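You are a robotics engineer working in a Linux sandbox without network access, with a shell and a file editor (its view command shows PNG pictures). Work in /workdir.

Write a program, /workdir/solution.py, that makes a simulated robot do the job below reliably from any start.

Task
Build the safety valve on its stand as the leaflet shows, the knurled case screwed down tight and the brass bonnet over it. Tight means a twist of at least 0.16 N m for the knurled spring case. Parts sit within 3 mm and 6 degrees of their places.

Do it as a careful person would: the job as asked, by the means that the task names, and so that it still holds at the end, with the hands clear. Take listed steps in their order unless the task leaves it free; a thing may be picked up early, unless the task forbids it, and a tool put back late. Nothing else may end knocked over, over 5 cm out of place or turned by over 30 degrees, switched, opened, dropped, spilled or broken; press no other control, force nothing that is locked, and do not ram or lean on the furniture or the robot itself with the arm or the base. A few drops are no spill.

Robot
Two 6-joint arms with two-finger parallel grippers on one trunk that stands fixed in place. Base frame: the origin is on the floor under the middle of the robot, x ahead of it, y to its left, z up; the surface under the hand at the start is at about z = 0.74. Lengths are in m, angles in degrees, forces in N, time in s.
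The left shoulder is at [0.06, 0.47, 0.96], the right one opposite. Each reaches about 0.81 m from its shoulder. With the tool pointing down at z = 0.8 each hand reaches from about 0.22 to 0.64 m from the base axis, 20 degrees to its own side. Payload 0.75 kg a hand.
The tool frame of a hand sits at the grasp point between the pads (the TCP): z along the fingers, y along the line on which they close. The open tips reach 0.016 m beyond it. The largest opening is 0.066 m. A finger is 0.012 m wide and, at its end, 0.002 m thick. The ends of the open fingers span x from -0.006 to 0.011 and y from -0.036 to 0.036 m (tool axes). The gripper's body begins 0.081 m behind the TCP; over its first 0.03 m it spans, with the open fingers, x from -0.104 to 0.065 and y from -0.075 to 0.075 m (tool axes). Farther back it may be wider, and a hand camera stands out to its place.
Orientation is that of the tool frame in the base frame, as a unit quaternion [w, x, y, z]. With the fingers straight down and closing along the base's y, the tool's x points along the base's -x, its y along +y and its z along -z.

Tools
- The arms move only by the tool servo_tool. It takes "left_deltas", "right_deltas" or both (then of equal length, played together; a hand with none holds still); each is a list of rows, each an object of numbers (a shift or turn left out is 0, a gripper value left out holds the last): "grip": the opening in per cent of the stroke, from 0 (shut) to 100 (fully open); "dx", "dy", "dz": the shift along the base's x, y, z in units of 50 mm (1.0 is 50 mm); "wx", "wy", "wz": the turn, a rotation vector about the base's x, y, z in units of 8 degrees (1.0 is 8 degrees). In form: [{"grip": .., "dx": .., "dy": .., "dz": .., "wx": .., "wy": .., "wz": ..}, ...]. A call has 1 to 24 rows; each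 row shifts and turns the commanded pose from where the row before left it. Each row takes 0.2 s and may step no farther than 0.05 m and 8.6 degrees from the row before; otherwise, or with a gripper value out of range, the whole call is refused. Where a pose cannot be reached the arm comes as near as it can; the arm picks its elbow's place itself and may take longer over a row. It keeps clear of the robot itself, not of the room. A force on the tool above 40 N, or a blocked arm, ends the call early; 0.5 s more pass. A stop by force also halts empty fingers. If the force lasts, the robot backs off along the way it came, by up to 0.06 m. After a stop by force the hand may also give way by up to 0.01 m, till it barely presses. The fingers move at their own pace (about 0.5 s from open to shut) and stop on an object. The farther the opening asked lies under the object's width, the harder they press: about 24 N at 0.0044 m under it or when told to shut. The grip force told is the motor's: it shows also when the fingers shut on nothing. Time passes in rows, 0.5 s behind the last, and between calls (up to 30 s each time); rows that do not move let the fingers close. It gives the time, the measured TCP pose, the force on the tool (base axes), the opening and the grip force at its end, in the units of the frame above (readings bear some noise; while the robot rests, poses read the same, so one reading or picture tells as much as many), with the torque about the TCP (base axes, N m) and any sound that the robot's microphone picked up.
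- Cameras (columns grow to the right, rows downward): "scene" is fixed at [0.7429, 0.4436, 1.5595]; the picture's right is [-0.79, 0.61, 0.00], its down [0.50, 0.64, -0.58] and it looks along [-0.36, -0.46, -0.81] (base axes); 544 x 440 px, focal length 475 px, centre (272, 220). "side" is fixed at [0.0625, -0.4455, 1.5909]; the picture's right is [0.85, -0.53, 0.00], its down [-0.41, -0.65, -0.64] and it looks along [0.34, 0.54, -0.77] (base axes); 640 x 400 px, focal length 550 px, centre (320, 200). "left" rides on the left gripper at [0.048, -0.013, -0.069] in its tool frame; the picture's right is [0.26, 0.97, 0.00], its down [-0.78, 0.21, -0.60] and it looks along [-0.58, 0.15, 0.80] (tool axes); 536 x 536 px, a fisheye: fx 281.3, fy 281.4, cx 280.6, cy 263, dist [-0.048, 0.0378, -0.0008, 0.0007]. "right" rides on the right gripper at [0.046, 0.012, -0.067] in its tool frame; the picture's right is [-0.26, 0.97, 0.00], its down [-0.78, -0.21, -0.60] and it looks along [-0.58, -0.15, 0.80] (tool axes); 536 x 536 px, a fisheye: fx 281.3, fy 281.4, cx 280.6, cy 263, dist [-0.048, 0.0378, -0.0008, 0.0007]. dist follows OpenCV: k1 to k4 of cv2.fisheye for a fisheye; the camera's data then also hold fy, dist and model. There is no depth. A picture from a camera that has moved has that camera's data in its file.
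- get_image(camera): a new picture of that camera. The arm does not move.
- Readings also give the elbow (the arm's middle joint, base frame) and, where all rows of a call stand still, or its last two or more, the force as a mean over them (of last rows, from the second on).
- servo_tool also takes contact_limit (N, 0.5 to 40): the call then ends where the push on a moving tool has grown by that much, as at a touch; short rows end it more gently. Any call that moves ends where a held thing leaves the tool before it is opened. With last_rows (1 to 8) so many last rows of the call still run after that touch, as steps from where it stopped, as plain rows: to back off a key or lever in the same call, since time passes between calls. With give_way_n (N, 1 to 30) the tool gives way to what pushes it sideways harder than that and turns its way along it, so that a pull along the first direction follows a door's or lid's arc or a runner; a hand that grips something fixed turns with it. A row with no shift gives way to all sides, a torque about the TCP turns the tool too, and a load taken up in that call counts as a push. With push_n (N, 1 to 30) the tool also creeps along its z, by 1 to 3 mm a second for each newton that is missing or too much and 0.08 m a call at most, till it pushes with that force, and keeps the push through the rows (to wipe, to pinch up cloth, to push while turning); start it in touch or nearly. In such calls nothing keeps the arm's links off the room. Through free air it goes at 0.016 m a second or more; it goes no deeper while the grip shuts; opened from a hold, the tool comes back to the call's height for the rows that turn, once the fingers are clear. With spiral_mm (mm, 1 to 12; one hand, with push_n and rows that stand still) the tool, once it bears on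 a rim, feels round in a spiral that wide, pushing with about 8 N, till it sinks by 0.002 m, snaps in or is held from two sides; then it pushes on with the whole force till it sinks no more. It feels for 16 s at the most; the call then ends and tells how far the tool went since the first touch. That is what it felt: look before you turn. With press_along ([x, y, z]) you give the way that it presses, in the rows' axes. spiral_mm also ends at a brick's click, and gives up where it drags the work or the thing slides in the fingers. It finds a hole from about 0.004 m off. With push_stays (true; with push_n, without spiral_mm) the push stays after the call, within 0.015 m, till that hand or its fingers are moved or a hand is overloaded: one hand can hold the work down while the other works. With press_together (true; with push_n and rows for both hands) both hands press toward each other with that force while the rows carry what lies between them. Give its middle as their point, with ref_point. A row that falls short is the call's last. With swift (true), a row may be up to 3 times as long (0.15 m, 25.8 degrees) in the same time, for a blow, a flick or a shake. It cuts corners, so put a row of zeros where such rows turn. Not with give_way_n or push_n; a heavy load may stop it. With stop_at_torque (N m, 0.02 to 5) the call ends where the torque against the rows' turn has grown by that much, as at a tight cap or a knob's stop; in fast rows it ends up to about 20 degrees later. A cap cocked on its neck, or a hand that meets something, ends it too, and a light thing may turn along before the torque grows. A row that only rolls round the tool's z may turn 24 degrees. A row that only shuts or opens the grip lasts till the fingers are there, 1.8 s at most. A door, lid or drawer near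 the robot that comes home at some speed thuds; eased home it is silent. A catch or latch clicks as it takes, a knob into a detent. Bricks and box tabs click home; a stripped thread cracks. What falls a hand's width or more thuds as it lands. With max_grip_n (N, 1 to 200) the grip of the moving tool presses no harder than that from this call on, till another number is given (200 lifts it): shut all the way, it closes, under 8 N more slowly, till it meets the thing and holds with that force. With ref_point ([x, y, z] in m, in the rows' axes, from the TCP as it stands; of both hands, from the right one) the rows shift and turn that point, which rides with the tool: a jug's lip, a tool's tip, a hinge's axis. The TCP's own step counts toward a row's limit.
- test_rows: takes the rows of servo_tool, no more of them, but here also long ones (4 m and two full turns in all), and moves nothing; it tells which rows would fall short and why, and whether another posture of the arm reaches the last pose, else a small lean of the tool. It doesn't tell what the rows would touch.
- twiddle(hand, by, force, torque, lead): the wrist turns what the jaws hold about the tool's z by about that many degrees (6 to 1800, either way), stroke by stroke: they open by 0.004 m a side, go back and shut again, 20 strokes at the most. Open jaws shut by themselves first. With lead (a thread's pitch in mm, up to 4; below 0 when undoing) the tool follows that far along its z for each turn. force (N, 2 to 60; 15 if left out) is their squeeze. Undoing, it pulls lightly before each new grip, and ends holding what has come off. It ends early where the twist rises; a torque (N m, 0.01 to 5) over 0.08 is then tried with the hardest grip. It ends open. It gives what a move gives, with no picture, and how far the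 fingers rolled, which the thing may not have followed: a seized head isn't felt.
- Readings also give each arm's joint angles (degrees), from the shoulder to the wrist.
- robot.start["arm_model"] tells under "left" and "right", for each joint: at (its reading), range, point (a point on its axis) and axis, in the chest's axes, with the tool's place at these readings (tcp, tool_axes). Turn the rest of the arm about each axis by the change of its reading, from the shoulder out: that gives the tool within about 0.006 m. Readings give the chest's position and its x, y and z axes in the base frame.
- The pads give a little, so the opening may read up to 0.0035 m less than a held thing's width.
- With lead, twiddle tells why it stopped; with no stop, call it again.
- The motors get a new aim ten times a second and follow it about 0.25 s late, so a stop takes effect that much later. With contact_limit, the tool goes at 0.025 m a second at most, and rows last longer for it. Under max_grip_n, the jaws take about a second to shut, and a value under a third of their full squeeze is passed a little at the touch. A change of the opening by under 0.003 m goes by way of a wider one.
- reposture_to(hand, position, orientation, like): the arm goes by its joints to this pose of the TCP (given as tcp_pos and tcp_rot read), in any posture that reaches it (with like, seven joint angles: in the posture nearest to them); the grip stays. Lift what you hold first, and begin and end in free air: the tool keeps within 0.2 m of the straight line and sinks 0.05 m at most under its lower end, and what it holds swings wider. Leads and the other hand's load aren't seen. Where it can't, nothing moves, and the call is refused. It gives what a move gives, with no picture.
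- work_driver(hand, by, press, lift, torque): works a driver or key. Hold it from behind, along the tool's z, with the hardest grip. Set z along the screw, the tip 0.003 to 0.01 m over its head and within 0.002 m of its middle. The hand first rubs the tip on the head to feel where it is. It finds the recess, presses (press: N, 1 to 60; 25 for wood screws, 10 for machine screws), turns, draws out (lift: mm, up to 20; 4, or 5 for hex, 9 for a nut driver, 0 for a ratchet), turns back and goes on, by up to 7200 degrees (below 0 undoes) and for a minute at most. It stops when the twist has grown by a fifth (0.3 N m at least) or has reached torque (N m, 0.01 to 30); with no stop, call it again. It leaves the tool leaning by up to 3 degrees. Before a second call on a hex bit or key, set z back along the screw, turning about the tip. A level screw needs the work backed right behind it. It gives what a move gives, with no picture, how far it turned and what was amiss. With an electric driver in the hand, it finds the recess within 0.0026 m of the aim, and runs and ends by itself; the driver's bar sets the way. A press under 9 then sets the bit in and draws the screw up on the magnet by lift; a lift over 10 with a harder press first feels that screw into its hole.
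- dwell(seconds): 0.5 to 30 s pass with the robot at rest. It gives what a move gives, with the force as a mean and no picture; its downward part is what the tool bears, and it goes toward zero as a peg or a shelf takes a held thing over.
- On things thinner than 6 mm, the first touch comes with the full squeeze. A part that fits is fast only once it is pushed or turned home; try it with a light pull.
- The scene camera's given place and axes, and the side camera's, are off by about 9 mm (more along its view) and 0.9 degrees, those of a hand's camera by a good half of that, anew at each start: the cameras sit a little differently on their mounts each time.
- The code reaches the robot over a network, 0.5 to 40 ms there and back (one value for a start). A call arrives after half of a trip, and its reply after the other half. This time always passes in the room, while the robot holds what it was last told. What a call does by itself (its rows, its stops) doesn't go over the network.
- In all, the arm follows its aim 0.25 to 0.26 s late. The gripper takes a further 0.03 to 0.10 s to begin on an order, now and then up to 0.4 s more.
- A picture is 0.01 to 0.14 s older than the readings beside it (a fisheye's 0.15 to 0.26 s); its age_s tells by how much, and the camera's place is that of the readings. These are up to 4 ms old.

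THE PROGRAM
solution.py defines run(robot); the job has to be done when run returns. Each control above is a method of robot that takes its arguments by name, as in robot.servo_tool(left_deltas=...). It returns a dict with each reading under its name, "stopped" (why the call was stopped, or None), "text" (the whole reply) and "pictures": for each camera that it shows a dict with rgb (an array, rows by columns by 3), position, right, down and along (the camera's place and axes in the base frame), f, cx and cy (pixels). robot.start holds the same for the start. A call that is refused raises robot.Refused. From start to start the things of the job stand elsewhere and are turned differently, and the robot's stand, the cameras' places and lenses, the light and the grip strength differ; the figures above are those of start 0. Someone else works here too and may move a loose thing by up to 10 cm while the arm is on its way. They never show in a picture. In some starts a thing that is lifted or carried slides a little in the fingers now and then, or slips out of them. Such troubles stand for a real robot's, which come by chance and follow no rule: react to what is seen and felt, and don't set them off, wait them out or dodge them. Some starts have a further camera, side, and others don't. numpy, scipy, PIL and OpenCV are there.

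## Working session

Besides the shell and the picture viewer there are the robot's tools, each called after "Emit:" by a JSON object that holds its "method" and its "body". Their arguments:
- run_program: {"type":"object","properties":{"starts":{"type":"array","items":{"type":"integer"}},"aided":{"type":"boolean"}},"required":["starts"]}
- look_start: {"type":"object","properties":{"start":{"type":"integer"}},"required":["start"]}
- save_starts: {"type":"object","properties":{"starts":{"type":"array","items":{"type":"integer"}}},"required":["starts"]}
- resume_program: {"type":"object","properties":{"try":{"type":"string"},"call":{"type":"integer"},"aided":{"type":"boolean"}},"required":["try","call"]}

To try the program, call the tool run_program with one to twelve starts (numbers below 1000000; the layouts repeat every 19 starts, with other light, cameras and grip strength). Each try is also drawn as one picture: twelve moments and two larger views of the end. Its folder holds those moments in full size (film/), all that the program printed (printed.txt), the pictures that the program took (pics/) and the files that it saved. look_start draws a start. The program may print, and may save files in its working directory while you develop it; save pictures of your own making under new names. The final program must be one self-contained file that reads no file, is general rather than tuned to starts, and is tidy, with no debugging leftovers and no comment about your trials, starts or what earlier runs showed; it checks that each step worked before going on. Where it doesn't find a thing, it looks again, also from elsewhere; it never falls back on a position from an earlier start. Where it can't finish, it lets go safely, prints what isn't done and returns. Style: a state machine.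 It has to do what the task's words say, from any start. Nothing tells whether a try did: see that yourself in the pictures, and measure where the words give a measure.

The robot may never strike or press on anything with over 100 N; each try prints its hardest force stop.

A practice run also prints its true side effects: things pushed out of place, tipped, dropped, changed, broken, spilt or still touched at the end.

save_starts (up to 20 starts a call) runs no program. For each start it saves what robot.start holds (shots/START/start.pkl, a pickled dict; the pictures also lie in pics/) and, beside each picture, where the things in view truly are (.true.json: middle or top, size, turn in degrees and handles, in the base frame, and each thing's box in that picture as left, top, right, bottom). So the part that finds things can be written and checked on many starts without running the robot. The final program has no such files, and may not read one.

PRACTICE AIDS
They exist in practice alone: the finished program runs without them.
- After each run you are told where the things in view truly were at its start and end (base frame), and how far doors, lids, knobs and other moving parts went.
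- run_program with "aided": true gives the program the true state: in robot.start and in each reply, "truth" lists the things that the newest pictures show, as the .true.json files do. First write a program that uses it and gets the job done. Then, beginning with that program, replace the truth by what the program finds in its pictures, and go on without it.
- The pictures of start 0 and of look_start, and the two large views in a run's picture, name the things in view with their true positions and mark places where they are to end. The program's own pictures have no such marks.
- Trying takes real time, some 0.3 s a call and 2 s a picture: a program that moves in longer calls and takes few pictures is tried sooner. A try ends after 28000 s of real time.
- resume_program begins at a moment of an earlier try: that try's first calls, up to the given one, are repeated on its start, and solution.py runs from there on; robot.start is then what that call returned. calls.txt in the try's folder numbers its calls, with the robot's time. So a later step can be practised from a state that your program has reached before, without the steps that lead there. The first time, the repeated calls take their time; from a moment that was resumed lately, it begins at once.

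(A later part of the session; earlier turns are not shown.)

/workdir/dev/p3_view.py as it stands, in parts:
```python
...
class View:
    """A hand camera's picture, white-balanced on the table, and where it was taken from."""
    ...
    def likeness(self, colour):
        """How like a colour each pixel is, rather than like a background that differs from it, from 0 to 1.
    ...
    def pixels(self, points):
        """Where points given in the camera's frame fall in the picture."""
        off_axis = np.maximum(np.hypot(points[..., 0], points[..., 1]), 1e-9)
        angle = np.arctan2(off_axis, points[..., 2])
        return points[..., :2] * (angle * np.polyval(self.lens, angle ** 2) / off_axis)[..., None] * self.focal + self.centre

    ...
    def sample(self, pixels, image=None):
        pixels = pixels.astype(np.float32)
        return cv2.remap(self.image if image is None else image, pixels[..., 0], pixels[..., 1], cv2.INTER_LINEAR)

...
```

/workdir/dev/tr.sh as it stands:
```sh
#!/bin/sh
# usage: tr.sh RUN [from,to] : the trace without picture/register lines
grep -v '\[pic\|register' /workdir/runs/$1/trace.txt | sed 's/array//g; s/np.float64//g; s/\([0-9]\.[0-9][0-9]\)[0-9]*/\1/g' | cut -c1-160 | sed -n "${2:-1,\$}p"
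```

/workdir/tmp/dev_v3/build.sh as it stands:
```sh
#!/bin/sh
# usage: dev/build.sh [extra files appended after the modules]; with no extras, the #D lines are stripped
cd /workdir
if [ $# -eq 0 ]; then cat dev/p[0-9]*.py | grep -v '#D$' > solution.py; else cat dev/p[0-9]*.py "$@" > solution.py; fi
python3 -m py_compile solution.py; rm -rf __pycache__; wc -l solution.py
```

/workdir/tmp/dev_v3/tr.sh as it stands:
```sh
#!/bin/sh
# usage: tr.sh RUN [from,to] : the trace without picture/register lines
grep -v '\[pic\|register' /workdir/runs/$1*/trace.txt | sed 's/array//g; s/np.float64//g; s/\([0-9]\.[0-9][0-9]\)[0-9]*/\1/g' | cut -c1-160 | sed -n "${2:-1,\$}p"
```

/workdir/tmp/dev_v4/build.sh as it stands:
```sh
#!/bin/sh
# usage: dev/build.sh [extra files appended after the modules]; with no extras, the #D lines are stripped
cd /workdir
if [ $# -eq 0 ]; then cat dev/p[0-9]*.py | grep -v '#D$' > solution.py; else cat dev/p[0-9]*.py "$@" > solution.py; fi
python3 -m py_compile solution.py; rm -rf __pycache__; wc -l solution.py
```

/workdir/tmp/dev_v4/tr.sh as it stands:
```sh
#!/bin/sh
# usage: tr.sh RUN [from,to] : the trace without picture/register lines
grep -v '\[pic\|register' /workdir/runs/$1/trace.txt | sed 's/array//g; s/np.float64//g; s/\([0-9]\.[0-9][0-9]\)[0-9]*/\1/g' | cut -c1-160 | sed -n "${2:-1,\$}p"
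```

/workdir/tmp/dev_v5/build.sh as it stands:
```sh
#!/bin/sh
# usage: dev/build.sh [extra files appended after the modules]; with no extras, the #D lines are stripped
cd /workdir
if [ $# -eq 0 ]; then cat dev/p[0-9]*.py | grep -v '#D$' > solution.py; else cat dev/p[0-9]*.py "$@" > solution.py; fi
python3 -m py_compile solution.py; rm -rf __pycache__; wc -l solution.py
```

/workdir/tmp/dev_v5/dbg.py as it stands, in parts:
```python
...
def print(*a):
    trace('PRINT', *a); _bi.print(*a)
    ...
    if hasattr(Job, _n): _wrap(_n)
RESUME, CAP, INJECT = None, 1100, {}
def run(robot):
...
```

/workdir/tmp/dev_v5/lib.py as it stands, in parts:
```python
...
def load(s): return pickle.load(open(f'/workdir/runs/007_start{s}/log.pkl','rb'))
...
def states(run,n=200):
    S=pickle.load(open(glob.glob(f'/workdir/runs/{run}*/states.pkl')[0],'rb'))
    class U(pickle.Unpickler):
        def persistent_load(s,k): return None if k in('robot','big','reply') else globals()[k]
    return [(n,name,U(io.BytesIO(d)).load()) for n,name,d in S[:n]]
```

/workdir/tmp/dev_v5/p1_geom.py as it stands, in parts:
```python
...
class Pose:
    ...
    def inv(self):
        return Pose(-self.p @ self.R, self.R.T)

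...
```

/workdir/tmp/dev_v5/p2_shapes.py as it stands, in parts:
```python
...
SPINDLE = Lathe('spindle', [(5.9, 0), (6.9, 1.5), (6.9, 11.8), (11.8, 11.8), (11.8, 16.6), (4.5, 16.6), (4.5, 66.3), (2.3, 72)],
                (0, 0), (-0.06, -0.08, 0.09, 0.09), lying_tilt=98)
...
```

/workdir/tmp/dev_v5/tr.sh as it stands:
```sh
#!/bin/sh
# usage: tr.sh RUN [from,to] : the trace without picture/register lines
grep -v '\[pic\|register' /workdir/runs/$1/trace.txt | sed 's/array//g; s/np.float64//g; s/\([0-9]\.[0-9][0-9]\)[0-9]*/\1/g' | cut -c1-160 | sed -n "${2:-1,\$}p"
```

```bash
cd /workdir; ls runs/024_start44 runs/024_start44/film; ls runs/024_start44/pics | wc -l; sed -n 40,100p runs/024_start44/calls.txt | cut -c1-170
```

```text
runs/024_start44:
calls.txt
film
film.png
pics
printed.txt
solution.py

runs/024_start44/film:
00_0s.png
01_38s.png
02_99s.png
03_142s.png
04_198s.png
05_280s.png
06_393s.png
07_563s.png
08_790s.png
09_925s.png
10_1089s.png
11_1255s.png
404
40 88.1 s servo_tool
41 91.6 s servo_tool
42 92.6 s dwell
43 92.6 s get_image
44 93.7 s servo_tool
45 95.7 s servo_tool
46 96.7 s dwell
47 96.8 s get_image
48 97.8 s servo_tool
49 99.2 s servo_tool
50 100.5 s servo_tool
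51 101.8 s servo_tool
52 102.8 s servo_tool
53 103.5 s servo_tool
54 104.2 s servo_tool
55 105.5 s servo_tool
56 108.1 s servo_tool
57 109.1 s dwell
58 109.1 s get_image
59 111.0 s servo_tool
60 112.1 s dwell
61 112.1 s get_image
62 117.7 s servo_tool
63 119.6 s servo_tool
64 120.7 s servo_tool
65 121.7 s servo_tool
66 123.4 s servo_tool
67 125.6 s servo_tool
68 126.5 s servo_tool
69 128.0 s servo_tool
70 129.0 s dwell
71 129.0 s get_image
72 130.1 s servo_tool
73 131.7 s servo_tool
74 132.7 s dwell
75 132.7 s get_image
76 133.8 s servo_tool
77 135.2 s servo_tool
78 136.5 s servo_tool
79 137.8 s servo_tool
80 138.8 s servo_tool
81 139.7 s servo_tool
82 142.2 s servo_tool
83 143.2 s dwell
84 143.2 s get_image
85 145.2 s servo_tool
86 146.2 s dwell
87 146.2 s get_image
88 151.8 s servo_tool
89 153.5 s servo_tool
90 154.7 s servo_tool
91 155.6 s servo_tool
92 156.9 s servo_tool
93 159.1 s servo_tool
94 160.0 s servo_tool
95 161.5 s servo_tool
96 162.5 s dwell
97 162.5 s get_image
98 163.6 s servo_tool
99 165.2 s servo_tool
100 166.3 s dwell
```

View /workdir/runs/024_start44/film.png

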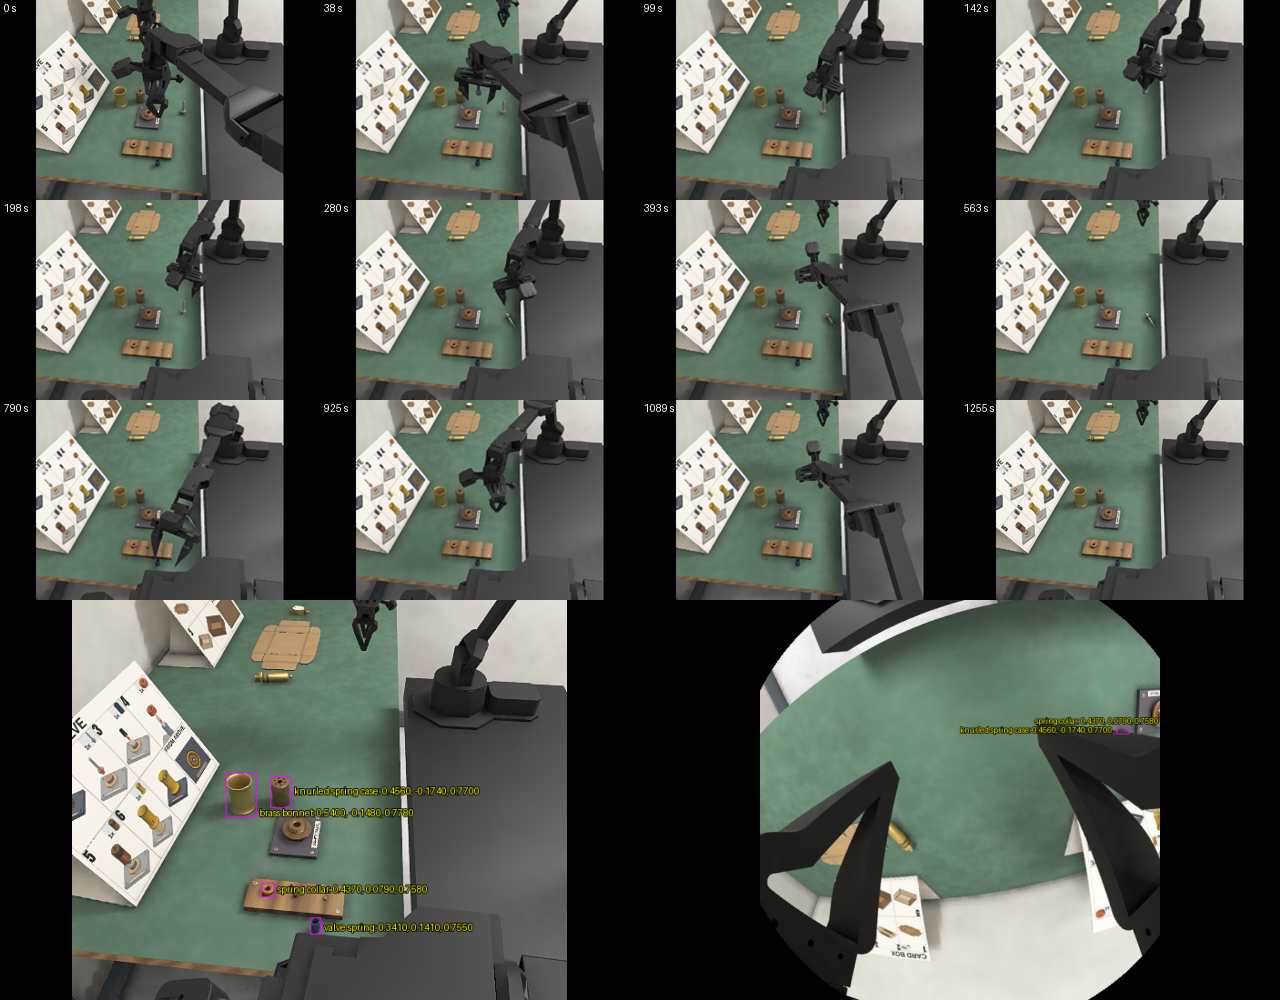

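View /workdir/runs/024_start46/film.png

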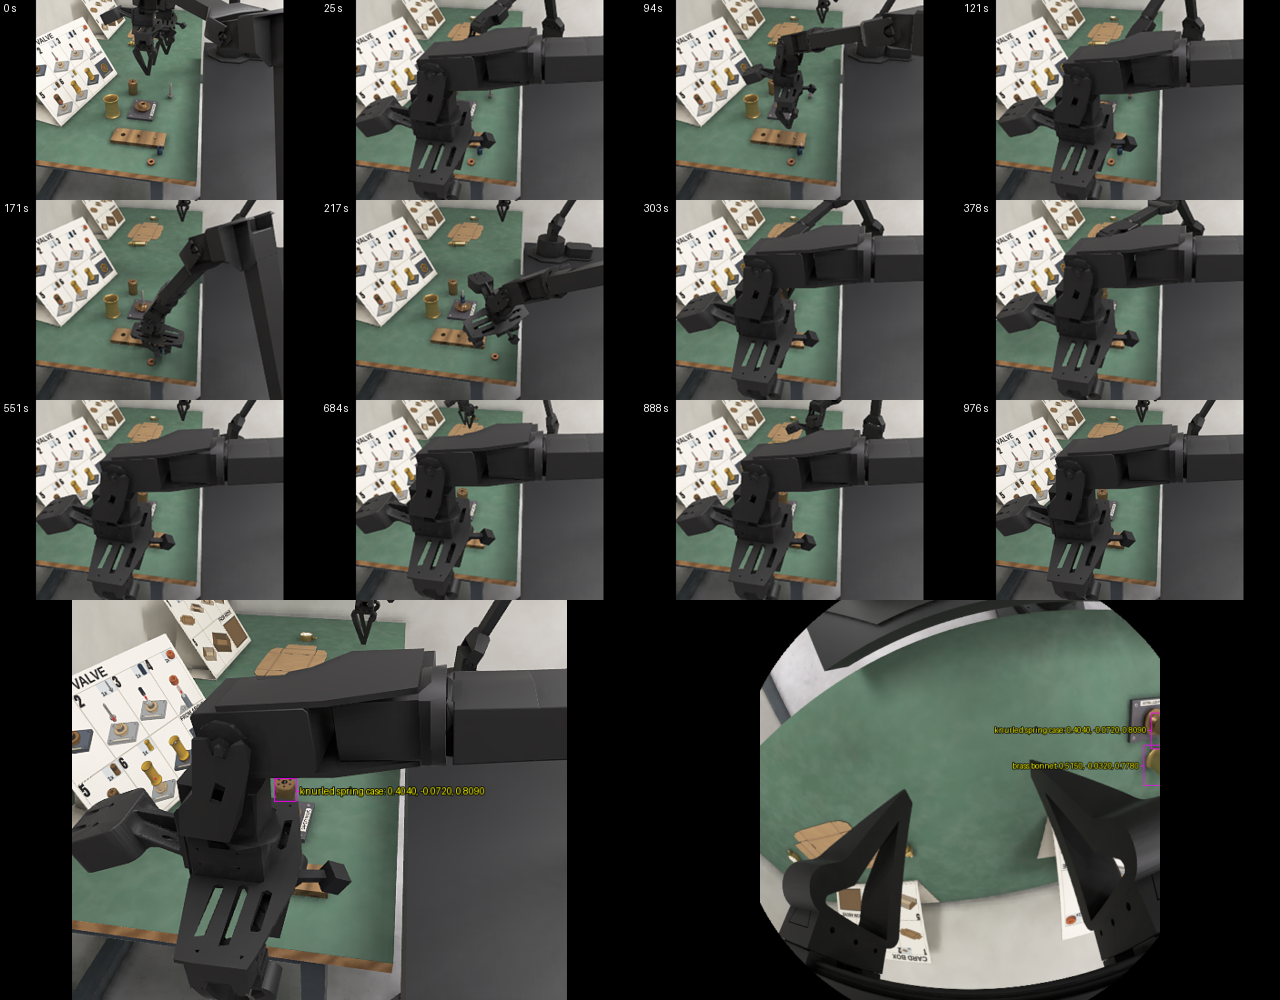

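```bash
cd /workdir; cat tmp/mont.py; ls runs/024_start44/pics | grep png | sed -n 1,60p | tr '\n' ' '; echo; awk '/get_image/{n++; printf "%d:c%s:%s ", n,$1,$2}' runs/024_start44/calls.txt; echo; echo; awk '/get_image/{n++; printf "%d:c%s:%s ", n,$1,$2}' runs/024_start46/calls.txt
```

```text
import sys,cv2,numpy as np
# usage: mont.py out cols scale [crop=x0,y0,x1,y1] files...
out=sys.argv[1];cols=int(sys.argv[2]);sc=float(sys.argv[3]);fs=sys.argv[4:]
crop=None
if fs[0].startswith('crop='):
    crop=[int(v) for v in fs[0][5:].split(',')];fs=fs[1:]
ims=[]
for f in fs:
    im=cv2.imread(f)
    if crop: im=im[crop[1]:crop[3],crop[0]:crop[2]]
    im=cv2.resize(im,None,fx=sc,fy=sc,interpolation=cv2.INTER_CUBIC if sc>1 else cv2.INTER_AREA)
    cv2.putText(im,f.split('/')[-1][:-4],(3,14),0,.5,(0,255,255),1)
    ims.append(im)
H=max(i.shape[0] for i in ims);W=max(i.shape[1] for i in ims)
rows=(len(ims)+cols-1)//cols
o=np.zeros((rows*H,cols*W,3),np.uint8)
for k,i in enumerate(ims): o[k//cols*H:k//cols*H+i.shape[0],k%cols*W:k%cols*W+i.shape[1]]=i
cv2.imwrite(out,o)
000_left.png 000_right.png 000_scene.png 000_side.png 007_right.png 010_right.png 014_right.png 018_right.png 022_right.png 025_right.png 030_left.png 033_left.png 037_left.png 041_left.png 045_left.png 048_left.png 053_right.png 058_right.png 071_right.png 075_right.png 087_right.png 091_right.png 102_right.png 105_right.png 117_right.png 121_right.png 136_right.png 139_right.png 151_right.png 155_right.png 167_right.png 170_right.png 179_right.png 184_right.png 188_right.png 191_right.png 195_right.png 198_right.png 201_right.png 205_right.png 208_right.png 211_right.png 215_right.png 218_right.png 221_right.png 224_right.png 228_right.png 231_right.png 235_right.png 238_right.png 241_right.png 244_right.png 248_right.png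 251_right.png 254_right.png 257_right.png 261_right.png 264_right.png 267_right.png 270_right.png 
1:c5:11.8 2:c8:15.4 3:c11:19.0 4:c14:23.8 5:c17:29.8 6:c20:32.6 7:c24:39.3 8:c27:42.9 9:c30:45.8 10:c33:50.6 11:c36:56.6 12:c39:59.8 13:c43:92.6 14:c47:96.8 15:c58:109.1 16:c61:112.1 17:c71:129.0 18:c75:132.7 19:c84:143.2 20:c87:146.2 21:c97:162.5 22:c101:166.3 23:c114:179.6 24:c117:182.6 25:c127:199.3 26:c131:203.0 27:c142:214.9 28:c145:217.8 29:c153:229.8 30:c158:234.7 31:c161:238.3 32:c164:241.8 33:c167:250.9 34:c170:254.5 35:c173:258.0 36:c176:263.7 37:c179:267.3 38:c182:270.8 39:c185:281.1 40:c188:284.7 41:c191:288.2 42:c194:293.7 43:c197:297.8 44:c200:301.9 45:c203:312.6 46:c206:316.3 47:c209:319.8 48:c212:325.4 49:c215:329.2 50:c218:333.1 51:c221:342.0 52:c224:345.7 53:c227:349.2 54:c230:355.0 55:c233:358.5 56:c236:362.0 57:c239:371.5 58:c242:375.2 59:c245:378.7 60:c248:384.4 61:c253:395.6 62:c258:405.2 63:c262:415.0 64:c265:420.3 65:c269:428.1 66:c272:431.6 67:c275:435.4 68:c278:447.3 69:c281:451.0 70:c284:454.8 71:c288:465.2 72:c291:468.8 73:c294:472.3 74:c298:480.4 75:c301:484.2 76:c304:488.1 77:c307:500.8 78:c310:504.6 79:c313:508.3 80:c316:514.4 81:c321:523.8 82:c326:534.6 83:c330:548.6 84:c333:552.2 85:c336:556.0 86:c340:566.5 87:c343:570.1 88:c346:573.8 89:c349:585.0 90:c352:588.3 91:c355:591.7 92:c359:601.2 93:c362:604.8 94:c365:608.4 95:c369:616.6 96:c372:620.3 97:c375:623.9 98:c378:635.7 99:c381:639.0 100:c384:642.4 101:c387:648.0 102:c390:651.8 103:c393:655.8 104:c396:669.0 105:c399:672.9 106:c402:677.0 107:c405:683.9 108:c408:687.6 109:c411:691.4 110:c414:703.6 111:c417:707.0 112:c420:710.5 113:c423:716.5 114:c426:720.0 115:c429:723.6 116:c432:732.2 117:c435:735.8 118:c438:739.5 119:c441:746.6 120:c444:750.6 121:c447:754.3 122:c450:766.2 123:c453:770.0 124:c456:773.7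 125:c460:782.6 126:c465:792.0 127:c470:802.9 128:c473:815.1 129:c476:819.3 130:c479:823.5 131:c482:833.0 132:c485:837.0 133:c488:840.9 134:c492:865.9 135:c497:872.9 136:c510:886.9 137:c513:890.6 138:c516:894.5 139:c519:903.4 140:c522:907.2 141:c525:910.8 142:c528:918.0 143:c531:922.2 144:c534:926.4 145:c537:935.9 146:c540:939.8 147:c543:943.4 148:c546:949.2 149:c549:953.2 150:c552:956.8 151:c555:965.9 152:c558:969.8 153:c561:973.4 154:c565:981.9 155:c568:985.6 156:c571:989.4 157:c574:1001.3 158:c577:1005.1 159:c580:1009.0 160:c583:1016.6 161:c586:1020.3 162:c589:1024.0 163:c592:1032.4 164:c595:1036.1 165:c598:1039.7 166:c602:1050.0 167:c605:1054.0 168:c608:1058.1 169:c611:1066.8 170:c614:1070.7 171:c617:1074.3 172:c620:1080.1 173:c625:1091.3 174:c630:1100.9 175:c634:1110.0 176:c637:1113.8 177:c640:1118.0 178:c643:1131.3 179:c646:1135.1 180:c649:1138.8 181:c653:1148.0 182:c656:1151.6 183:c659:1155.2 184:c663:1161.7 185:c668:1171.1 186:c673:1182.0 187:c676:1194.7 188:c679:1198.3 189:c682:1202.2 190:c685:1213.2 191:c688:1216.6 192:c691:1220.0 193:c695:1228.8 194:c698:1232.3 195:c701:1235.9 196:c704:1245.1 197:c707:1248.6 198:c710:1252.2 

1:c5:12.7 2:c8:16.4 3:c11:20.0 4:c14:24.8 5:c17:30.8 6:c20:33.7 7:c24:40.4 8:c27:44.0 9:c30:47.1 10:c33:51.9 11:c36:58.1 12:c39:61.3 13:c42:94.7 14:c45:98.4 15:c48:102.0 16:c52:111.8 17:c56:116.0 18:c65:126.8 19:c68:130.4 20:c74:138.1 21:c83:148.4 22:c87:158.1 23:c92:164.6 24:c102:175.3 25:c105:180.3 26:c118:194.9 27:c121:199.8 28:c126:207.6 29:c132:214.4 30:c135:218.1 31:c138:221.7 32:c141:225.9 33:c146:233.2 34:c157:243.8 35:c160:248.8 36:c170:260.7 37:c174:269.7 38:c179:274.9 39:c195:290.9 40:c198:293.7 41:c204:300.2 42:c216:312.8 43:c219:317.1 44:c222:319.4 45:c232:331.1 46:c239:340.2 47:c242:344.0 48:c245:350.4 49:c248:354.1 50:c251:358.2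 51:c254:362.4 52:c257:372.1 53:c260:375.7 54:c263:379.2 55:c266:385.1 56:c269:388.7 57:c272:392.2 58:c276:406.0 59:c282:411.4 60:c285:415.4 61:c288:419.3 62:c291:429.2 63:c294:432.8 64:c297:436.3 65:c300:441.9 66:c303:446.0 67:c306:450.2 68:c309:460.3 69:c312:463.8 70:c315:467.6 71:c318:473.6 72:c321:477.6 73:c324:481.3 74:c327:490.0 75:c330:493.8 76:c333:497.6 77:c336:504.7 78:c339:508.5 79:c342:512.0 80:c345:522.8 81:c348:526.8 82:c351:531.0 83:c354:537.9 84:c357:541.7 85:c360:545.5 86:c364:556.7 87:c367:560.5 88:c370:564.1 89:c373:569.8 90:c376:573.8 91:c379:577.9 92:c383:586.0 93:c388:595.3 94:c393:605.8 95:c396:614.4 96:c399:618.0 97:c402:621.9 98:c406:631.0 99:c411:642.2 100:c416:651.8 101:c419:657.6 102:c422:661.4 103:c425:665.0 104:c428:670.3 105:c431:673.9 106:c434:677.5 107:c437:685.0 108:c440:688.6 109:c443:692.2 110:c447:703.0 111:c450:706.6 112:c453:710.2 113:c457:722.2 114:c460:725.9 115:c463:729.7 116:c466:738.6 117:c469:742.5 118:c472:746.3 119:c475:752.4 120:c478:756.7 121:c481:761.0 122:c484:771.5 123:c487:775.1 124:c490:779.0 125:c493:786.7 126:c496:790.8 127:c499:794.8 128:c502:801.9 129:c505:805.8 130:c508:809.7 131:c511:816.5 132:c514:820.1 133:c517:823.8 134:c521:835.4 135:c526:844.9 136:c531:855.7 137:c534:863.9 138:c537:867.5 139:c540:871.4 140:c544:881.7 141:c547:885.6 142:c550:889.3 143:c553:895.4 144:c556:899.5 145:c559:903.6 146:c562:909.9 147:c567:921.1 148:c572:930.8 149:c575:936.5 150:c578:940.1 151:c581:943.7 152:c584:949.1 153:c587:952.7 154:c590:956.3 155:c593:963.9 156:c596:967.5 157:c599:971.1 
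```

```bash
cd /workdir; P=runs/024_start44/pics; L=($(ls $P | grep png | grep -v '^000')); f=""; for i in 14 15 16 19 20 23 24 27 29 30 31 32 133 134 135 136; do f="$f $P/${L[$((i-1))]}"; done; python3 tmp/mont.py tmp/a.png 4 0.75 crop=68,0,468,400 $f; P=runs/024_start46/pics; L=($(ls $P | grep png | grep -v '^000')); f=""; for i in 41 42 43 44 45 46 47 48 49 50 51 58; do f="$f $P/${L[$((i-1))]}"; done; python3 tmp/mont.py tmp/b.png 4 1 crop=130,0,430,300 $f
```

```text
(no output)
```

View /workdir/tmp/a.png

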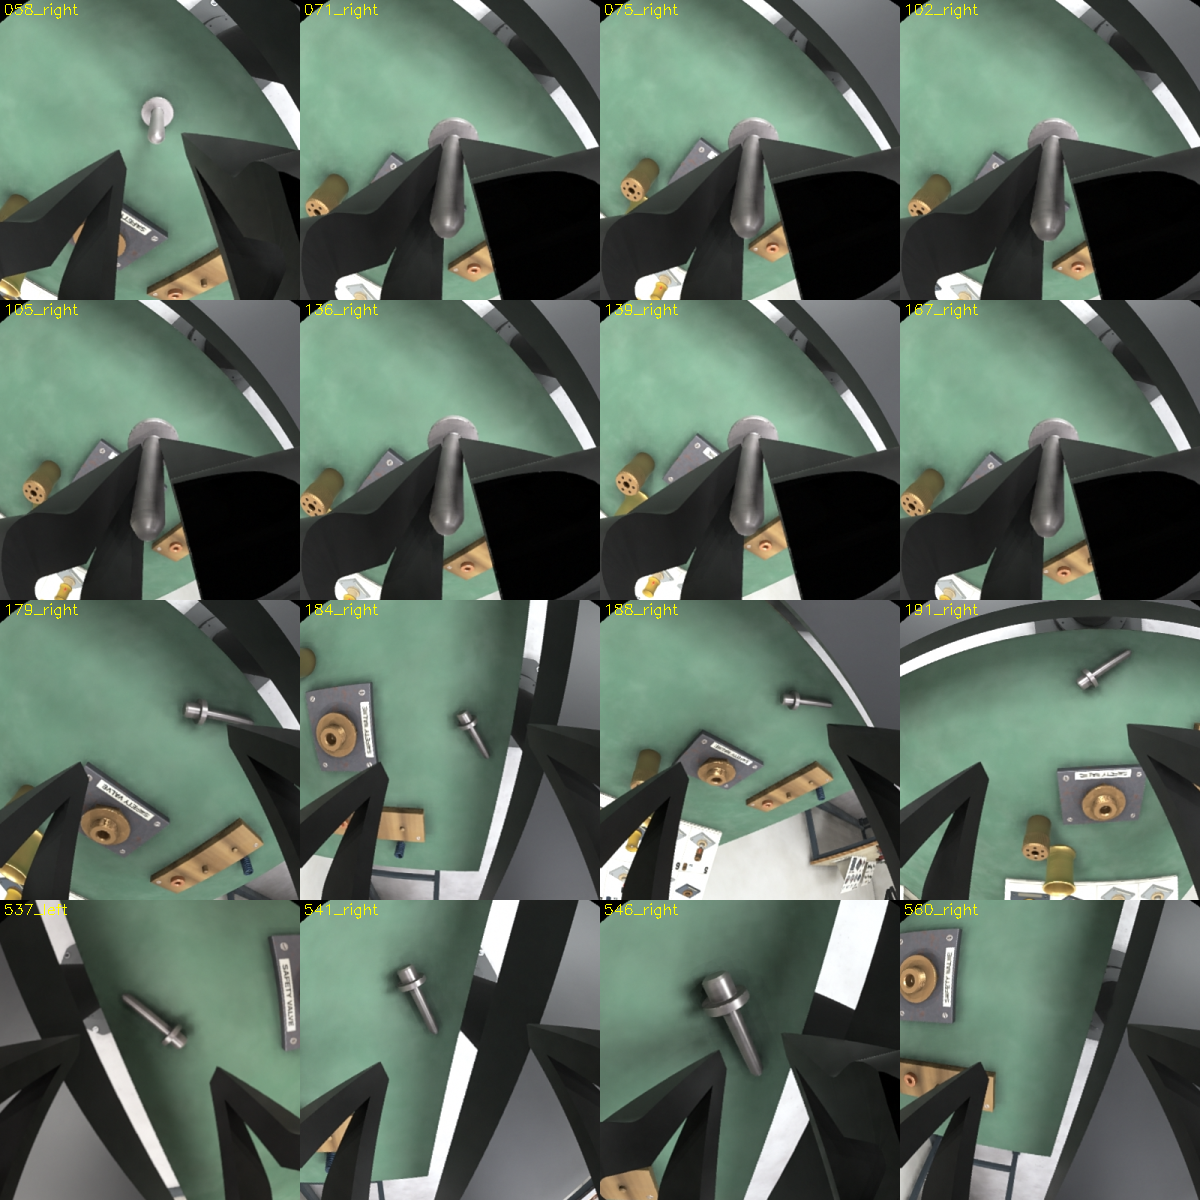

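View /workdir/tmp/b.png

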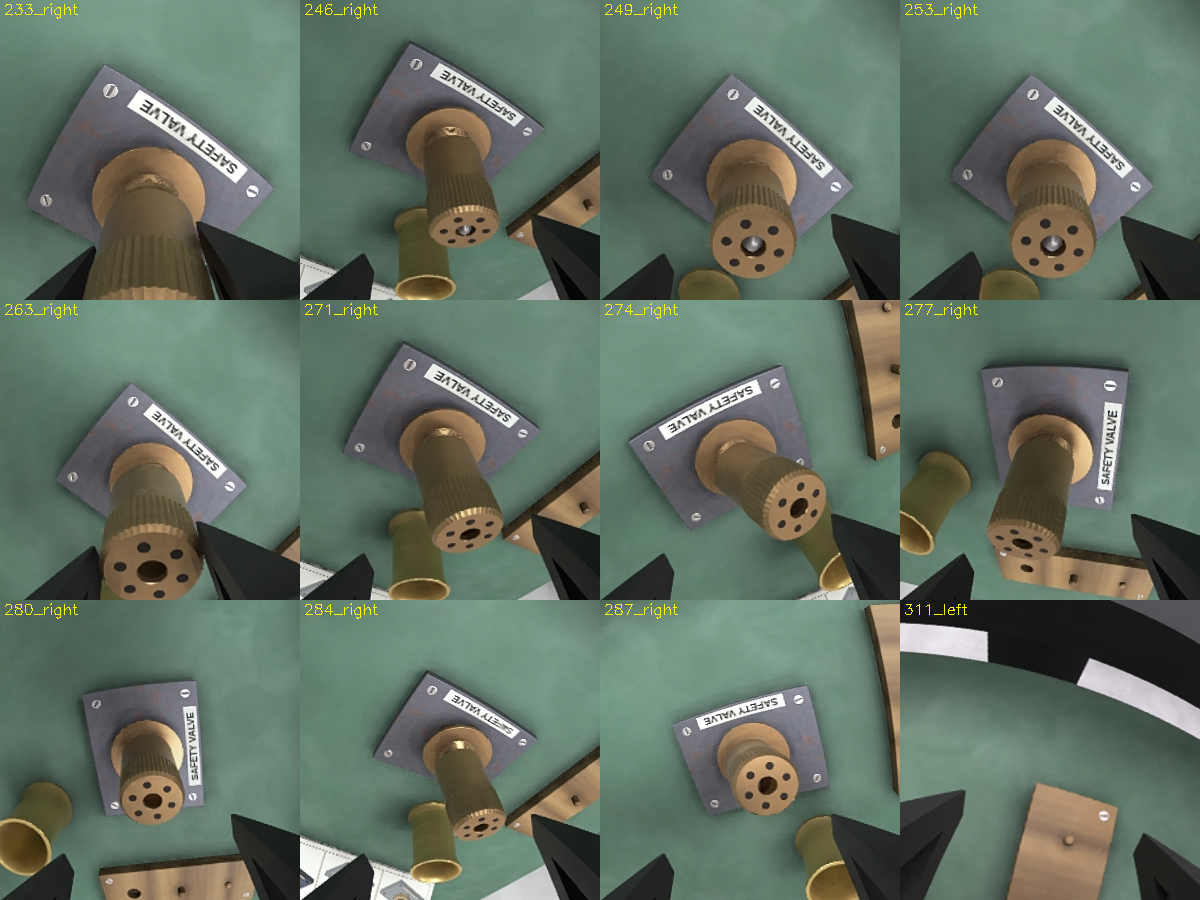

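```bash
cd /workdir; sed -i 's/^RESUME, CAP, INJECT = None, 1100/RESUME, CAP, INJECT = None, 520/' dev/dbg.py; dev/build.sh dev/dbg.py; sed -i 's/^RESUME, CAP, INJECT = None, 520/RESUME, CAP, INJECT = None, 1100/' dev/dbg.py
```

```text
1890 solution.py
```

Emit:
{"method": "run_program", "body": {"starts": [44,46,43,42], "aided": true}}

```text
start 44: the program ran to its end; ended at 520 s after 325 calls; force stops 0; side effects: sv case is still touched; picture: runs/025_start44/film.png
truly, at the start (base frame, m): valve spindle middle [0.263, -0.119, 0.776], turned -167.0 degrees; valve spring middle [0.341, 0.141, 0.755], turned -130.0 degrees; spring collar middle [0.437, 0.079, 0.758], turned -135.0 degrees; brass bonnet middle [0.54, -0.148, 0.778], turned 154.0 degrees; knurled spring case middle [0.456, -0.174, 0.77], turned -68.0 degrees; safety valve leaflet middle [0.747, -0.085, 0.873], turned -96.0 degrees
truly, at the end (base frame, m): valve spindle middle [0.405, -0.075, 0.8], turned 41.0 degrees; valve spring middle [0.404, -0.075, 0.796], turned -100.0 degrees; spring collar middle [0.405, -0.075, 0.816], turned -154.0 degrees; brass bonnet middle [0.54, -0.148, 0.778], turned 154.0 degrees; knurled spring case middle [0.405, -0.075, 0.796], turned -176.0 degrees; safety valve leaflet middle [0.747, -0.085, 0.873], turned -96.0 degrees
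approach: the spindle is not where it was
TIME CAP
cpu 44

start 46: the program ran to its end; ended at 523 s after 303 calls; force stops 0; side effects: sv case is still touched; picture: runs/025_start46/film.png
truly, at the start (base frame, m): valve spindle middle [0.31, -0.182, 0.776], turned 18.0 degrees; valve spring middle [0.305, 0.138, 0.755], turned 5.0 degrees; spring collar middle [0.325, 0.18, 0.744], turned 84.0 degrees; brass bonnet middle [0.515, -0.032, 0.778], turned 94.0 degrees; knurled spring case middle [0.473, -0.192, 0.77], turned 166.0 degrees; safety valve leaflet middle [0.726, -0.154, 0.873], turned -102.0 degrees
truly, at the end (base frame, m): valve spindle middle [0.405, -0.075, 0.8], turned 162.0 degrees; valve spring middle [0.405, -0.074, 0.796], turned 57.0 degrees; spring collar middle [0.405, -0.075, 0.816], turned -65.0 degrees; brass bonnet middle [0.515, -0.032, 0.778], turned 94.0 degrees; knurled spring case middle [0.405, -0.075, 0.796], turned 49.0 degrees; safety valve leaflet middle [0.726, -0.154, 0.873], turned -102.0 degrees
take: the right arm was stopped: stopped in row 10 (right hand): the held thing left the tool; the commanded pose is now the measured one
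approach: the spring case is not where it was
TIME CAP
cpu 62

start 43: the program ran to its end; ended at 484 s after 290 calls; force stops 0; side effects: none; picture: runs/025_start43/film.png
truly, at the start (base frame, m): valve spindle middle [0.534, 0.104, 0.776], turned -70.0 degrees; valve spring middle [0.424, -0.023, 0.765], turned 126.0 degrees; spring collar middle [0.313, 0.11, 0.744], turned -164.0 degrees; brass bonnet middle [0.42, -0.132, 0.778], turned 168.0 degrees; knurled spring case middle [0.546, -0.051, 0.77], turned 114.0 degrees; safety valve leaflet middle [0.704, -0.102, 0.873], turned -90.0 degrees
truly, at the end (base frame, m): valve spindle middle [0.405, 0.025, 0.8], turned -77.0 degrees; valve spring middle [0.404, 0.025, 0.796], turned 107.0 degrees; spring collar middle [0.405, 0.026, 0.816], turned -160.0 degrees; brass bonnet middle [0.405, 0.026, 0.802], turned 178.0 degrees; knurled spring case middle [0.405, 0.025, 0.795], turned 146.0 degrees; steam whistle middle [0.575, -0.615, 0.754], turned -82.0 degrees
The valve is built; the case holds 0.29 N m.
cpu 34

start 42: the program ran to its end; ended at 513 s after 312 calls; force stops 0; side effects: none; picture: runs/025_start42/film.png
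truly, at the start (base frame, m): valve spindle middle [0.457, -0.135, 0.776], turned -100.0 degrees; valve spring middle [0.38, -0.066, 0.748], turned -179.0 degrees; spring collar middle [0.479, 0.264, 0.744], turned -70.0 degrees; brass bonnet middle [0.285, -0.029, 0.778], turned 83.0 degrees; knurled spring case middle [0.499, -0.017, 0.77], turned -62.0 degrees
truly, at the end (base frame, m): valve spindle middle [0.405, 0.025, 0.8], turned -84.0 degrees; valve spring middle [0.405, 0.024, 0.796], turned -38.0 degrees; spring collar middle [0.406, 0.024, 0.816], turned -115.0 degrees; brass bonnet middle [0.405, 0.025, 0.802], turned 103.0 degrees; knurled spring case middle [0.405, 0.025, 0.795], turned -37.0 degrees; steam whistle middle [0.575, -0.615, 0.754], turned -82.0 degrees
approach: the collar is not where it was
The valve is built; the case holds 0.23 N m.
cpu 30
```

```bash
cd /workdir; for s in 44 46; do echo "#### $s"; dev/tr.sh 025_start$s | grep -E "^(plan [scb]|search|hold|remeasure spindle|inspect|seated|PRINT|aside|== (shove|move_n|put))" | cut -c1-140; done
```

```text
#### 44
search bonnet 0.81 (([ 540.62, -142.48,  778.52]), ([-0.,  0.,  1.]))
search spring case 0.86 (([ 457.29, -169.46,  770.47]), ([0., 0., 1.]))
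search collar 0.76 (([434.93,  83.51, 757.97]), ([ 0., -0.,  1.]))
search spring 0.89 (([338.5 , 144.33, 754.8 ]), ([-0., -0.,  1.]))
search spindle 0.81 (([ 262.58, -116.02,  776.2 ]), ([-0.,  0.,  1.]))
plan spindle right [ 0. -0. -1.] 33 27.00 [ 59.03  28.66 105.93   1.19  46.73  -2.05] goal [404.89 -70.63 800.  ] [0. 0. 1.]
remeasure spindle 0.91 53 0.91 [ 0.54 -0.1  -0.16] 0.10
remeasure spindle 0.93 54 0.93 [ 0.01 -0.   -0.  ] 0.00
remeasure spindle 0.89 67 0.89 [0.17 0.19 0.03] 0.07
remeasure spindle 0.89 67 0.89 [-0.01 -0.01 -0.  ] 0.00
hold 0.00 [ 0.  0. -0.] [ 0. -0.  0.] width 7.60
== put_aside call 59 spindle t=109 cpu=27
aside [ 263.28 -115.92  776.07] [0. 0. 1.]
hold 0.00 [0. 0. 0.] [ 0.  0. -0.] width 7.60
plan spindle right [ 0.  0. -1.] 33 27.00 [ 58.91  28.73 105.83   1.38  46.87  -6.03] goal [405.04 -70.6  800.  ] [0. 0. 1.]
remeasure spindle 0.93 56 0.93 [ 1.86  0.11 -0.04] 0.06
remeasure spindle 0.92 56 0.92 [-0.04 -0.03  0.  ] 0.00
remeasure spindle 0.88 67 0.88 [0.05 0.03 0.02] 0.08
remeasure spindle 0.88 68 0.88 [0.1  0.09 0.01] 0.02
hold 0.00 [ 0.  0. -0.] [ 0. -0.  0.] width 7.60
== put_aside call 86 spindle t=143 cpu=28
aside [ 265.19 -115.78  776.05] [ 0. -0.  1.]
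hold 0.00 [ 0. -0.  0.] [ 0.  0. -0.] width 7.60
plan spindle right [ 0. -0. -1.] 33 27.00 [ 58.61  28.87 105.56   1.41  46.95   4.9 ] goal [404.99 -70.59 800.  ] [0. 0. 1.]
remeasure spindle 0.95 50 0.95 [-0.75 -1.73 -0.02] 0.05
remeasure spindle 0.95 49 0.95 [-0.01  0.    0.  ] 0.01
remeasure spindle 0.88 67 0.88 [-0.08 -0.1   0.02] 0.03
remeasure spindle 0.87 66 0.87 [-0.03 -0.03  0.01] 0.00
hold 0.00 [ 0.  0. -0.] [ 0. -0.  0.] width 7.90
== put_aside call 111 spindle t=174 cpu=29
aside [ 264.36 -117.62  776.06] [0. 0. 1.]
hold 0.00 [0. 0. 0.] [-0.  0.  0.] width 7.90
plan spindle right [ 0. -0. -1.] 33 27.00 [ 58.63  28.61 106.04   1.33  46.7    1.47] goal [404.95 -70.63 800.  ] [0. 0. 1.]
remeasure spindle 0.00 53 0.06 [-0.81  2.43 -0.06] 0.06
PRINT approach: the spindle is not where it was
search spindle 0.72 (([301.78, -71.47, 749.06]), ([ 0.64,  0.75, -0.14]))
plan spindle left [ 0.79  0.   -0.62] 33 27.00 [-52.06  60.81  60.39 -55.84  59.94 110.04] goal [405.06 -70.51 800.  ] [0. 0. 1.]
remeasure spindle 0.92 88 0.92 [-0.43 -0.02 -0.05] 1.01
remeasure spindle 0.92 88 0.92 [ 0.  0. -0.] 0.00
remeasure spindle 0.82 95 0.82 [-0.19  0.3   0.23] 0.06
remeasure spindle 0.79 95 0.79 [ 0.94  1.15 -0.14] 0.02
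hold 0.82 [0.97 0.12 0.35] [-0.37 -0.04 -0.47] width 8.00
hold 0.87 [-0.89 -0.03  0.72] [1.32 0.12 1.72] width 8.00
hold 0.84 [ 0.34 -0.01 -1.05] [-0.26  0.2  -0.35] width 8.00
seated [ 0.12 -1.26  2.4 ] [-5.3, 6.5, 4.4] 8.00
inspect spindle 0.90 (([0.09, 0.11, 0.39]), (0.53))
plan spring left [-0.34  0.   -0.94] 13 34.20 [-42.78  29.36 113.84 -36.47  25.17  79.29] goal [404.95 -70.28 796.  ] [0. 0. 1.]
hold 0.79 [-0.54  0.11  0.69] [ 0.07  0.15 -0.03] width 15.40
hold 0.77 [-0.26  0.04  1.32] [ 0.14 -0.2  -0.05] width 15.40
seated [ 0.3  -1.02 -1.54] [0.6, -1.1, 6.0] 15.40
inspect spring 0.92 (([-0.57, -0.43, -2.06]), (0.36))
plan collar left [-0.34  0.   -0.94] 4.60 40.60 [-46.76  39.71  89.75   2.11  28.57  -6.45] goal [405.14 -70.32 815.6 ] [0. 0. 1.]
hold 0.82 [-0.1  -0.1   0.14] [-0.14  0.05  0.05] width 21.80
hold 0.82 [ 0.03 -0.    0.03] [ 0.35  0.12 -0.13] width 21.80
seated [ 0.79 -1.44  0.92] [-1.7, 0.1, 5.9] 21.80
inspect collar 0.81 (([-0.39,  0.3 ,  0.59]), (1.73))
plan spring case right [ 0.  0. -1.] 24 57.80 [35.88 42.64 80.73  1.26 58.    6.33] goal [405.13 -70.33 800.7 ] [0. 0. 1.]
hold 0.86 [-0.29  0.07 -0.04] [-0.3  -0.17  0.  ] width 39.50
hold 0.84 [-0.    0.02 -0.03] [-0.05  0.01  0.  ] width 39.50
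hold 0.83 [-0.    0.02  0.01] [ 0.01 -0.11  0.  ] width 39.50
seated [-0.46 -0.24  0.12] [-2.1, -1.2, 5.5] 39.50
inspect spring case 0.87 (([-0.25, -0.5 ,  6.2 ]), (0.59))
PRINT TIME CAP
#### 46
search bonnet 0.83 (([512.61, -28.18, 778.52]), ([0., 0., 1.]))
search spring case 0.91 (([ 472.44, -188.55,  770.62]), ([0., 0., 1.]))
search collar 0.81 (([321.05, 181.14, 743.61]), ([-0.02,  0.07,  1.  ]))
search spring 0.83 (([300.77, 139.55, 754.85]), ([-0.,  0.,  1.]))
search spindle 0.84 (([ 308.8 , -180.51,  776.4 ]), ([0., 0., 1.]))
plan spindle right [ 0.  0. -1.] 33 27.00 [ 47.5   25.33 112.2    3.5   43.35  -0.95] goal [403.01 -72.56 800.  ] [0. 0. 1.]
remeasure spindle 0.92 76 0.92 [ 0.58  0.45 -0.39] 0.09
remeasure spindle 0.90 74 0.90 [-0.05 -0.05 -0.  ] 0.00
remeasure spindle 0.91 76 0.91 [-0.4 -0.3 -0. ] 0.02
remeasure spindle 0.91 77 0.91 [-0.    0.01  0.  ] 0.00
PRINT take: the right arm was stopped: stopped in row 10 (right hand): the held thing left the tool; the commanded pose is now the measured 
search spindle 0.72 (([ 256.68, -181.66,  749.07]), ([-0.99, -0.04, -0.14]))
plan spindle right [0.97 0.   0.26] 33 27.00 [ 49.89  27.13 116.41  11.77  42.01  45.98] goal [ 315.   -255.    748.99] [-0.5   0.86 -0.14]
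remeasure spindle 0.61 120 0.61 [-0.44  1.36 -0.08] 3.48
remeasure spindle 0.61 120 0.62 [-0.    0.76 -0.03] 0.31
remeasure spindle 0.60 111 0.60 [ 1.18 -0.38 -0.07] 0.95
remeasure spindle 0.60 111 0.60 [-0.01 -0.    0.  ] 0.01
hold 0.93 [-0.25  0.    0.09] [-0.03  0.21  0.12] width 7.60
hold 0.92 [-0.01 -0.09  0.23] [-0.01  0.02  0.05] width 7.60
plan spindle right [-0.79 -0.   -0.62] 33 27.00 [ 60.69  39.72 109.91 -38.29  67.01 -24.28] goal [403.18 -72.69 800.  ] [0. 0. 1.]
remeasure spindle 0.77 122 0.77 [-0.39  0.97  0.02] 0.48
remeasure spindle 0.77 122 0.77 [-0.  0.  0.] 0.00
remeasure spindle 0.76 120 0.76 [-0.04 -0.09 -0.02] 0.00
remeasure spindle 0.75 120 0.75 [-0.01  0.01  0.02] 0.01
hold 0.93 [-0.24  0.11  0.16] [ 0.06 -0.29 -0.07] width 7.90
hold 0.90 [ 0.01 -0.07  0.08] [-0.04  0.2   0.05] width 7.90
hold 0.93 [ 0.06  0.   -0.18] [-0.01  0.02  0.02] width 7.90
seated [0.31 0.37 0.58] [-3.7, -3.6, 4.8] 7.90
inspect spindle 0.88 (([0.17, 0.21, 0.43]), (0.13))
plan spring left [-0.34 -0.   -0.94] 13 34.20 [-44.67  29.1  114.13 -37.58  31.58  95.94] goal [403.16 -72.84 796.  ] [0. 0. 1.]
hold 0.89 [-0.08  0.1   1.13] [ 0.04 -0.48 -0.01] width 15.60
hold 0.85 [ 0.25  0.08 -0.22] [-0.05  0.2   0.01] width 15.60
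seated [ 0.34  0.78 -0.64] [-1.2, 1.7, 4.6] 15.60
inspect spring 0.96 (([ 0.55,  0.51, -0.95]), (0.45))
plan collar left [ 0.34 -0.   -0.94] 4.60 40.60 [-50.73  37.59  96.74   3.84  58.52  17.79] goal [403.3 -72.8 815.6] [0. 0. 1.]
hold 0.74 [-0.06  0.04  0.82] [ 0.1  -0.01  0.04] width 21.90
hold 0.78 [ 0.25 -0.4   1.91] [0.24 0.   0.09] width 21.70
seated [-0.1  -0.88  1.48] [0.8, 0.1, 4.0] 21.70
inspect collar 0.85 (([-0.2 ,  0.23, -0.67]), (2.02))
plan spring case right [ 0.  0. -1.] 24 57.80 [32.48 43.07 79.84  3.44 57.98 -2.39] goal [403.15 -72.64 800.7 ] [0. 0. 1.]
PRINT approach: the spring case is not where it was
search spring case 0.88 (([ 388.53, -205.56,  770.01]), ([-0.,  0.,  1.]))
plan spring case right [ 0.  0. -1.] 24 57.80 [ 36.98  31.49 102.91   3.48  46.38   6.37] goal [403.17 -72.64 800.7 ] [0. 0. 1.]
hold 0.89 [ 0.05  0.07 -0.08] [-0.12  0.23  0.  ] width 39.30
hold 0.89 [ 0.04 -0.    0.01] [-0.03 -0.01  0.  ] width 39.30
hold 0.76 [ 0.22  0.07 -0.07] [-0.48 -0.17  0.01] width 39.30
seated [-0.53 -0.26 -0.15] [-1.2, -2.2, 7.4] 39.30
inspect spring case 0.91 (([-0.4 , -0.46,  6.21]), (0.28))
PRINT TIME CAP
```

```bash
cd /workdir; cat > tmp/col.py <<'EOF'
exec(open('/workdir/dev/lib.py').read())
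# colour of the held spindle's stem and of plate/label, after white balance, in all logged runs
import os
for f in sorted(glob.glob('runs/02[0-35]_*/log.pkl')):
    run=f.split('/')[1]
    st,L=pickle.load(open(f,'rb'))
    S=states(run)
    for n,name,d in S:
        if name=='carry' and d['part'] is SPINDLE:
            arm=d['arm'];part,hold=d['load'][0]
            k=max(i for i in range(n) if L[i][0]=='get_image')
            v=View(L[k][2]['pictures'][arm.side],arm.opening)
            P=arm.mount.inv(hold(np.c_[np.zeros(12),np.zeros(12),np.linspace(0.005,0.028,12)]))
            u=v.pixels(P)
            u=(u[:,None]+np.c_[np.arange(-8,9,2),np.zeros(9)])
            lg=v.sample(u,v.logs).reshape(-1,3); c=np.c_[lg[:,0]-lg[:,1],lg[:,2]-lg[:,1],np.exp(lg[:,1])]
            raw=L[k][2]['pictures'][arm.side]['rgb'].astype(float)/255
            print(run,arm.side,np.median(c,0),c.std(0),'like %.2f'%v.sample(u,v.likeness(SPINDLE.colour).astype('f4')).mean(),'gain',(v.image.reshape(-1,3).sum(0)/raw.reshape(-1,3).sum(0)))
            break
EOF
python3 tmp/col.py
```

```text
020_start12 left [-0.04 -0.06  0.53] [0.01 0.01 0.17] like 0.90 gain [0.82 0.93 0.91]
021_start1 left [-0.05 -0.06  0.29] [0.02 0.02 0.13] like 0.90 gain [1.04 1.14 1.01]
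021_start13 right [-0.05 -0.07  0.29] [0.01 0.01 0.04] like 0.91 gain [0.89 0.99 0.96]
021_start15 left [-0.06 -0.12  0.22] [0.01 0.02 0.05] like 0.90 gain [0.88 0.94 0.88]
021_start4 right [-0.08 -0.09  0.38] [0.02 0.02 0.08] like 0.90 gain [0.99 1.12 1.1 ]
021_start5 left [-0.04 -0.07  0.21] [0.01 0.01 0.03] like 0.91 gain [1.03 1.1  1.  ]
021_start6 right [-0.03 -0.05  0.33] [0.01 0.01 0.05] like 0.90 gain [0.84 0.92 0.91]
022_start10 left [-0.03 -0.07  0.15] [0.03 0.02 0.03] like 0.90 gain [0.8  0.9  0.86]
022_start11 right [-0.05 -0.07  0.31] [0.01 0.01 0.06] like 0.91 gain [0.71 0.76 0.7 ]
022_start14 right [-0.04 -0.07  0.32] [0.01 0.01 0.05] like 0.91 gain [0.81 0.89 0.89]
022_start7 left [-0.04 -0.06  0.23] [0.01 0.01 0.05] like 0.90 gain [0.77 0.88 0.92]
022_start8 right [-0.04 -0.07  0.31] [0.01 0.01 0.04] like 0.90 gain [0.83 0.99 1.04]
022_start9 right [-0.09 -0.13  0.22] [0.02 0.02 0.03] like 0.89 gain [1.01 1.14 1.11]
023_start0 right [-0.05 -0.08  0.26] [0.01 0.02 0.06] like 0.91 gain [0.65 0.75 0.72]
023_start16 left [-0.04 -0.06  0.24] [0.01 0.01 0.05] like 0.90 gain [0.75 0.83 0.87]
023_start17 right [-0.06 -0.08  0.27] [0.01 0.01 0.05] like 0.91 gain [0.76 0.84 0.85]
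023_start18 left [-0.05 -0.08  0.36] [0.01 0.02 0.09] like 0.91 gain [0.84 0.92 0.93]
025_start42 right [-0.07 -0.08  0.21] [0.01 0.01 0.04] like 0.91 gain [0.71 0.76 0.68]
025_start43 left [-0.04 -0.07  0.23] [0.01 0.01 0.04] like 0.90 gain [0.92 1.11 1.15]
025_start44 left [-0.03 -0.06  0.37] [0.01 0.01 0.14] like 0.90 gain [0.75 0.83 0.8 ]
025_start46 right [-0.05 -0.06  0.81] [0.01 0.01 0.2 ] like 0.90 gain [1.06 1.13 1.05]
```

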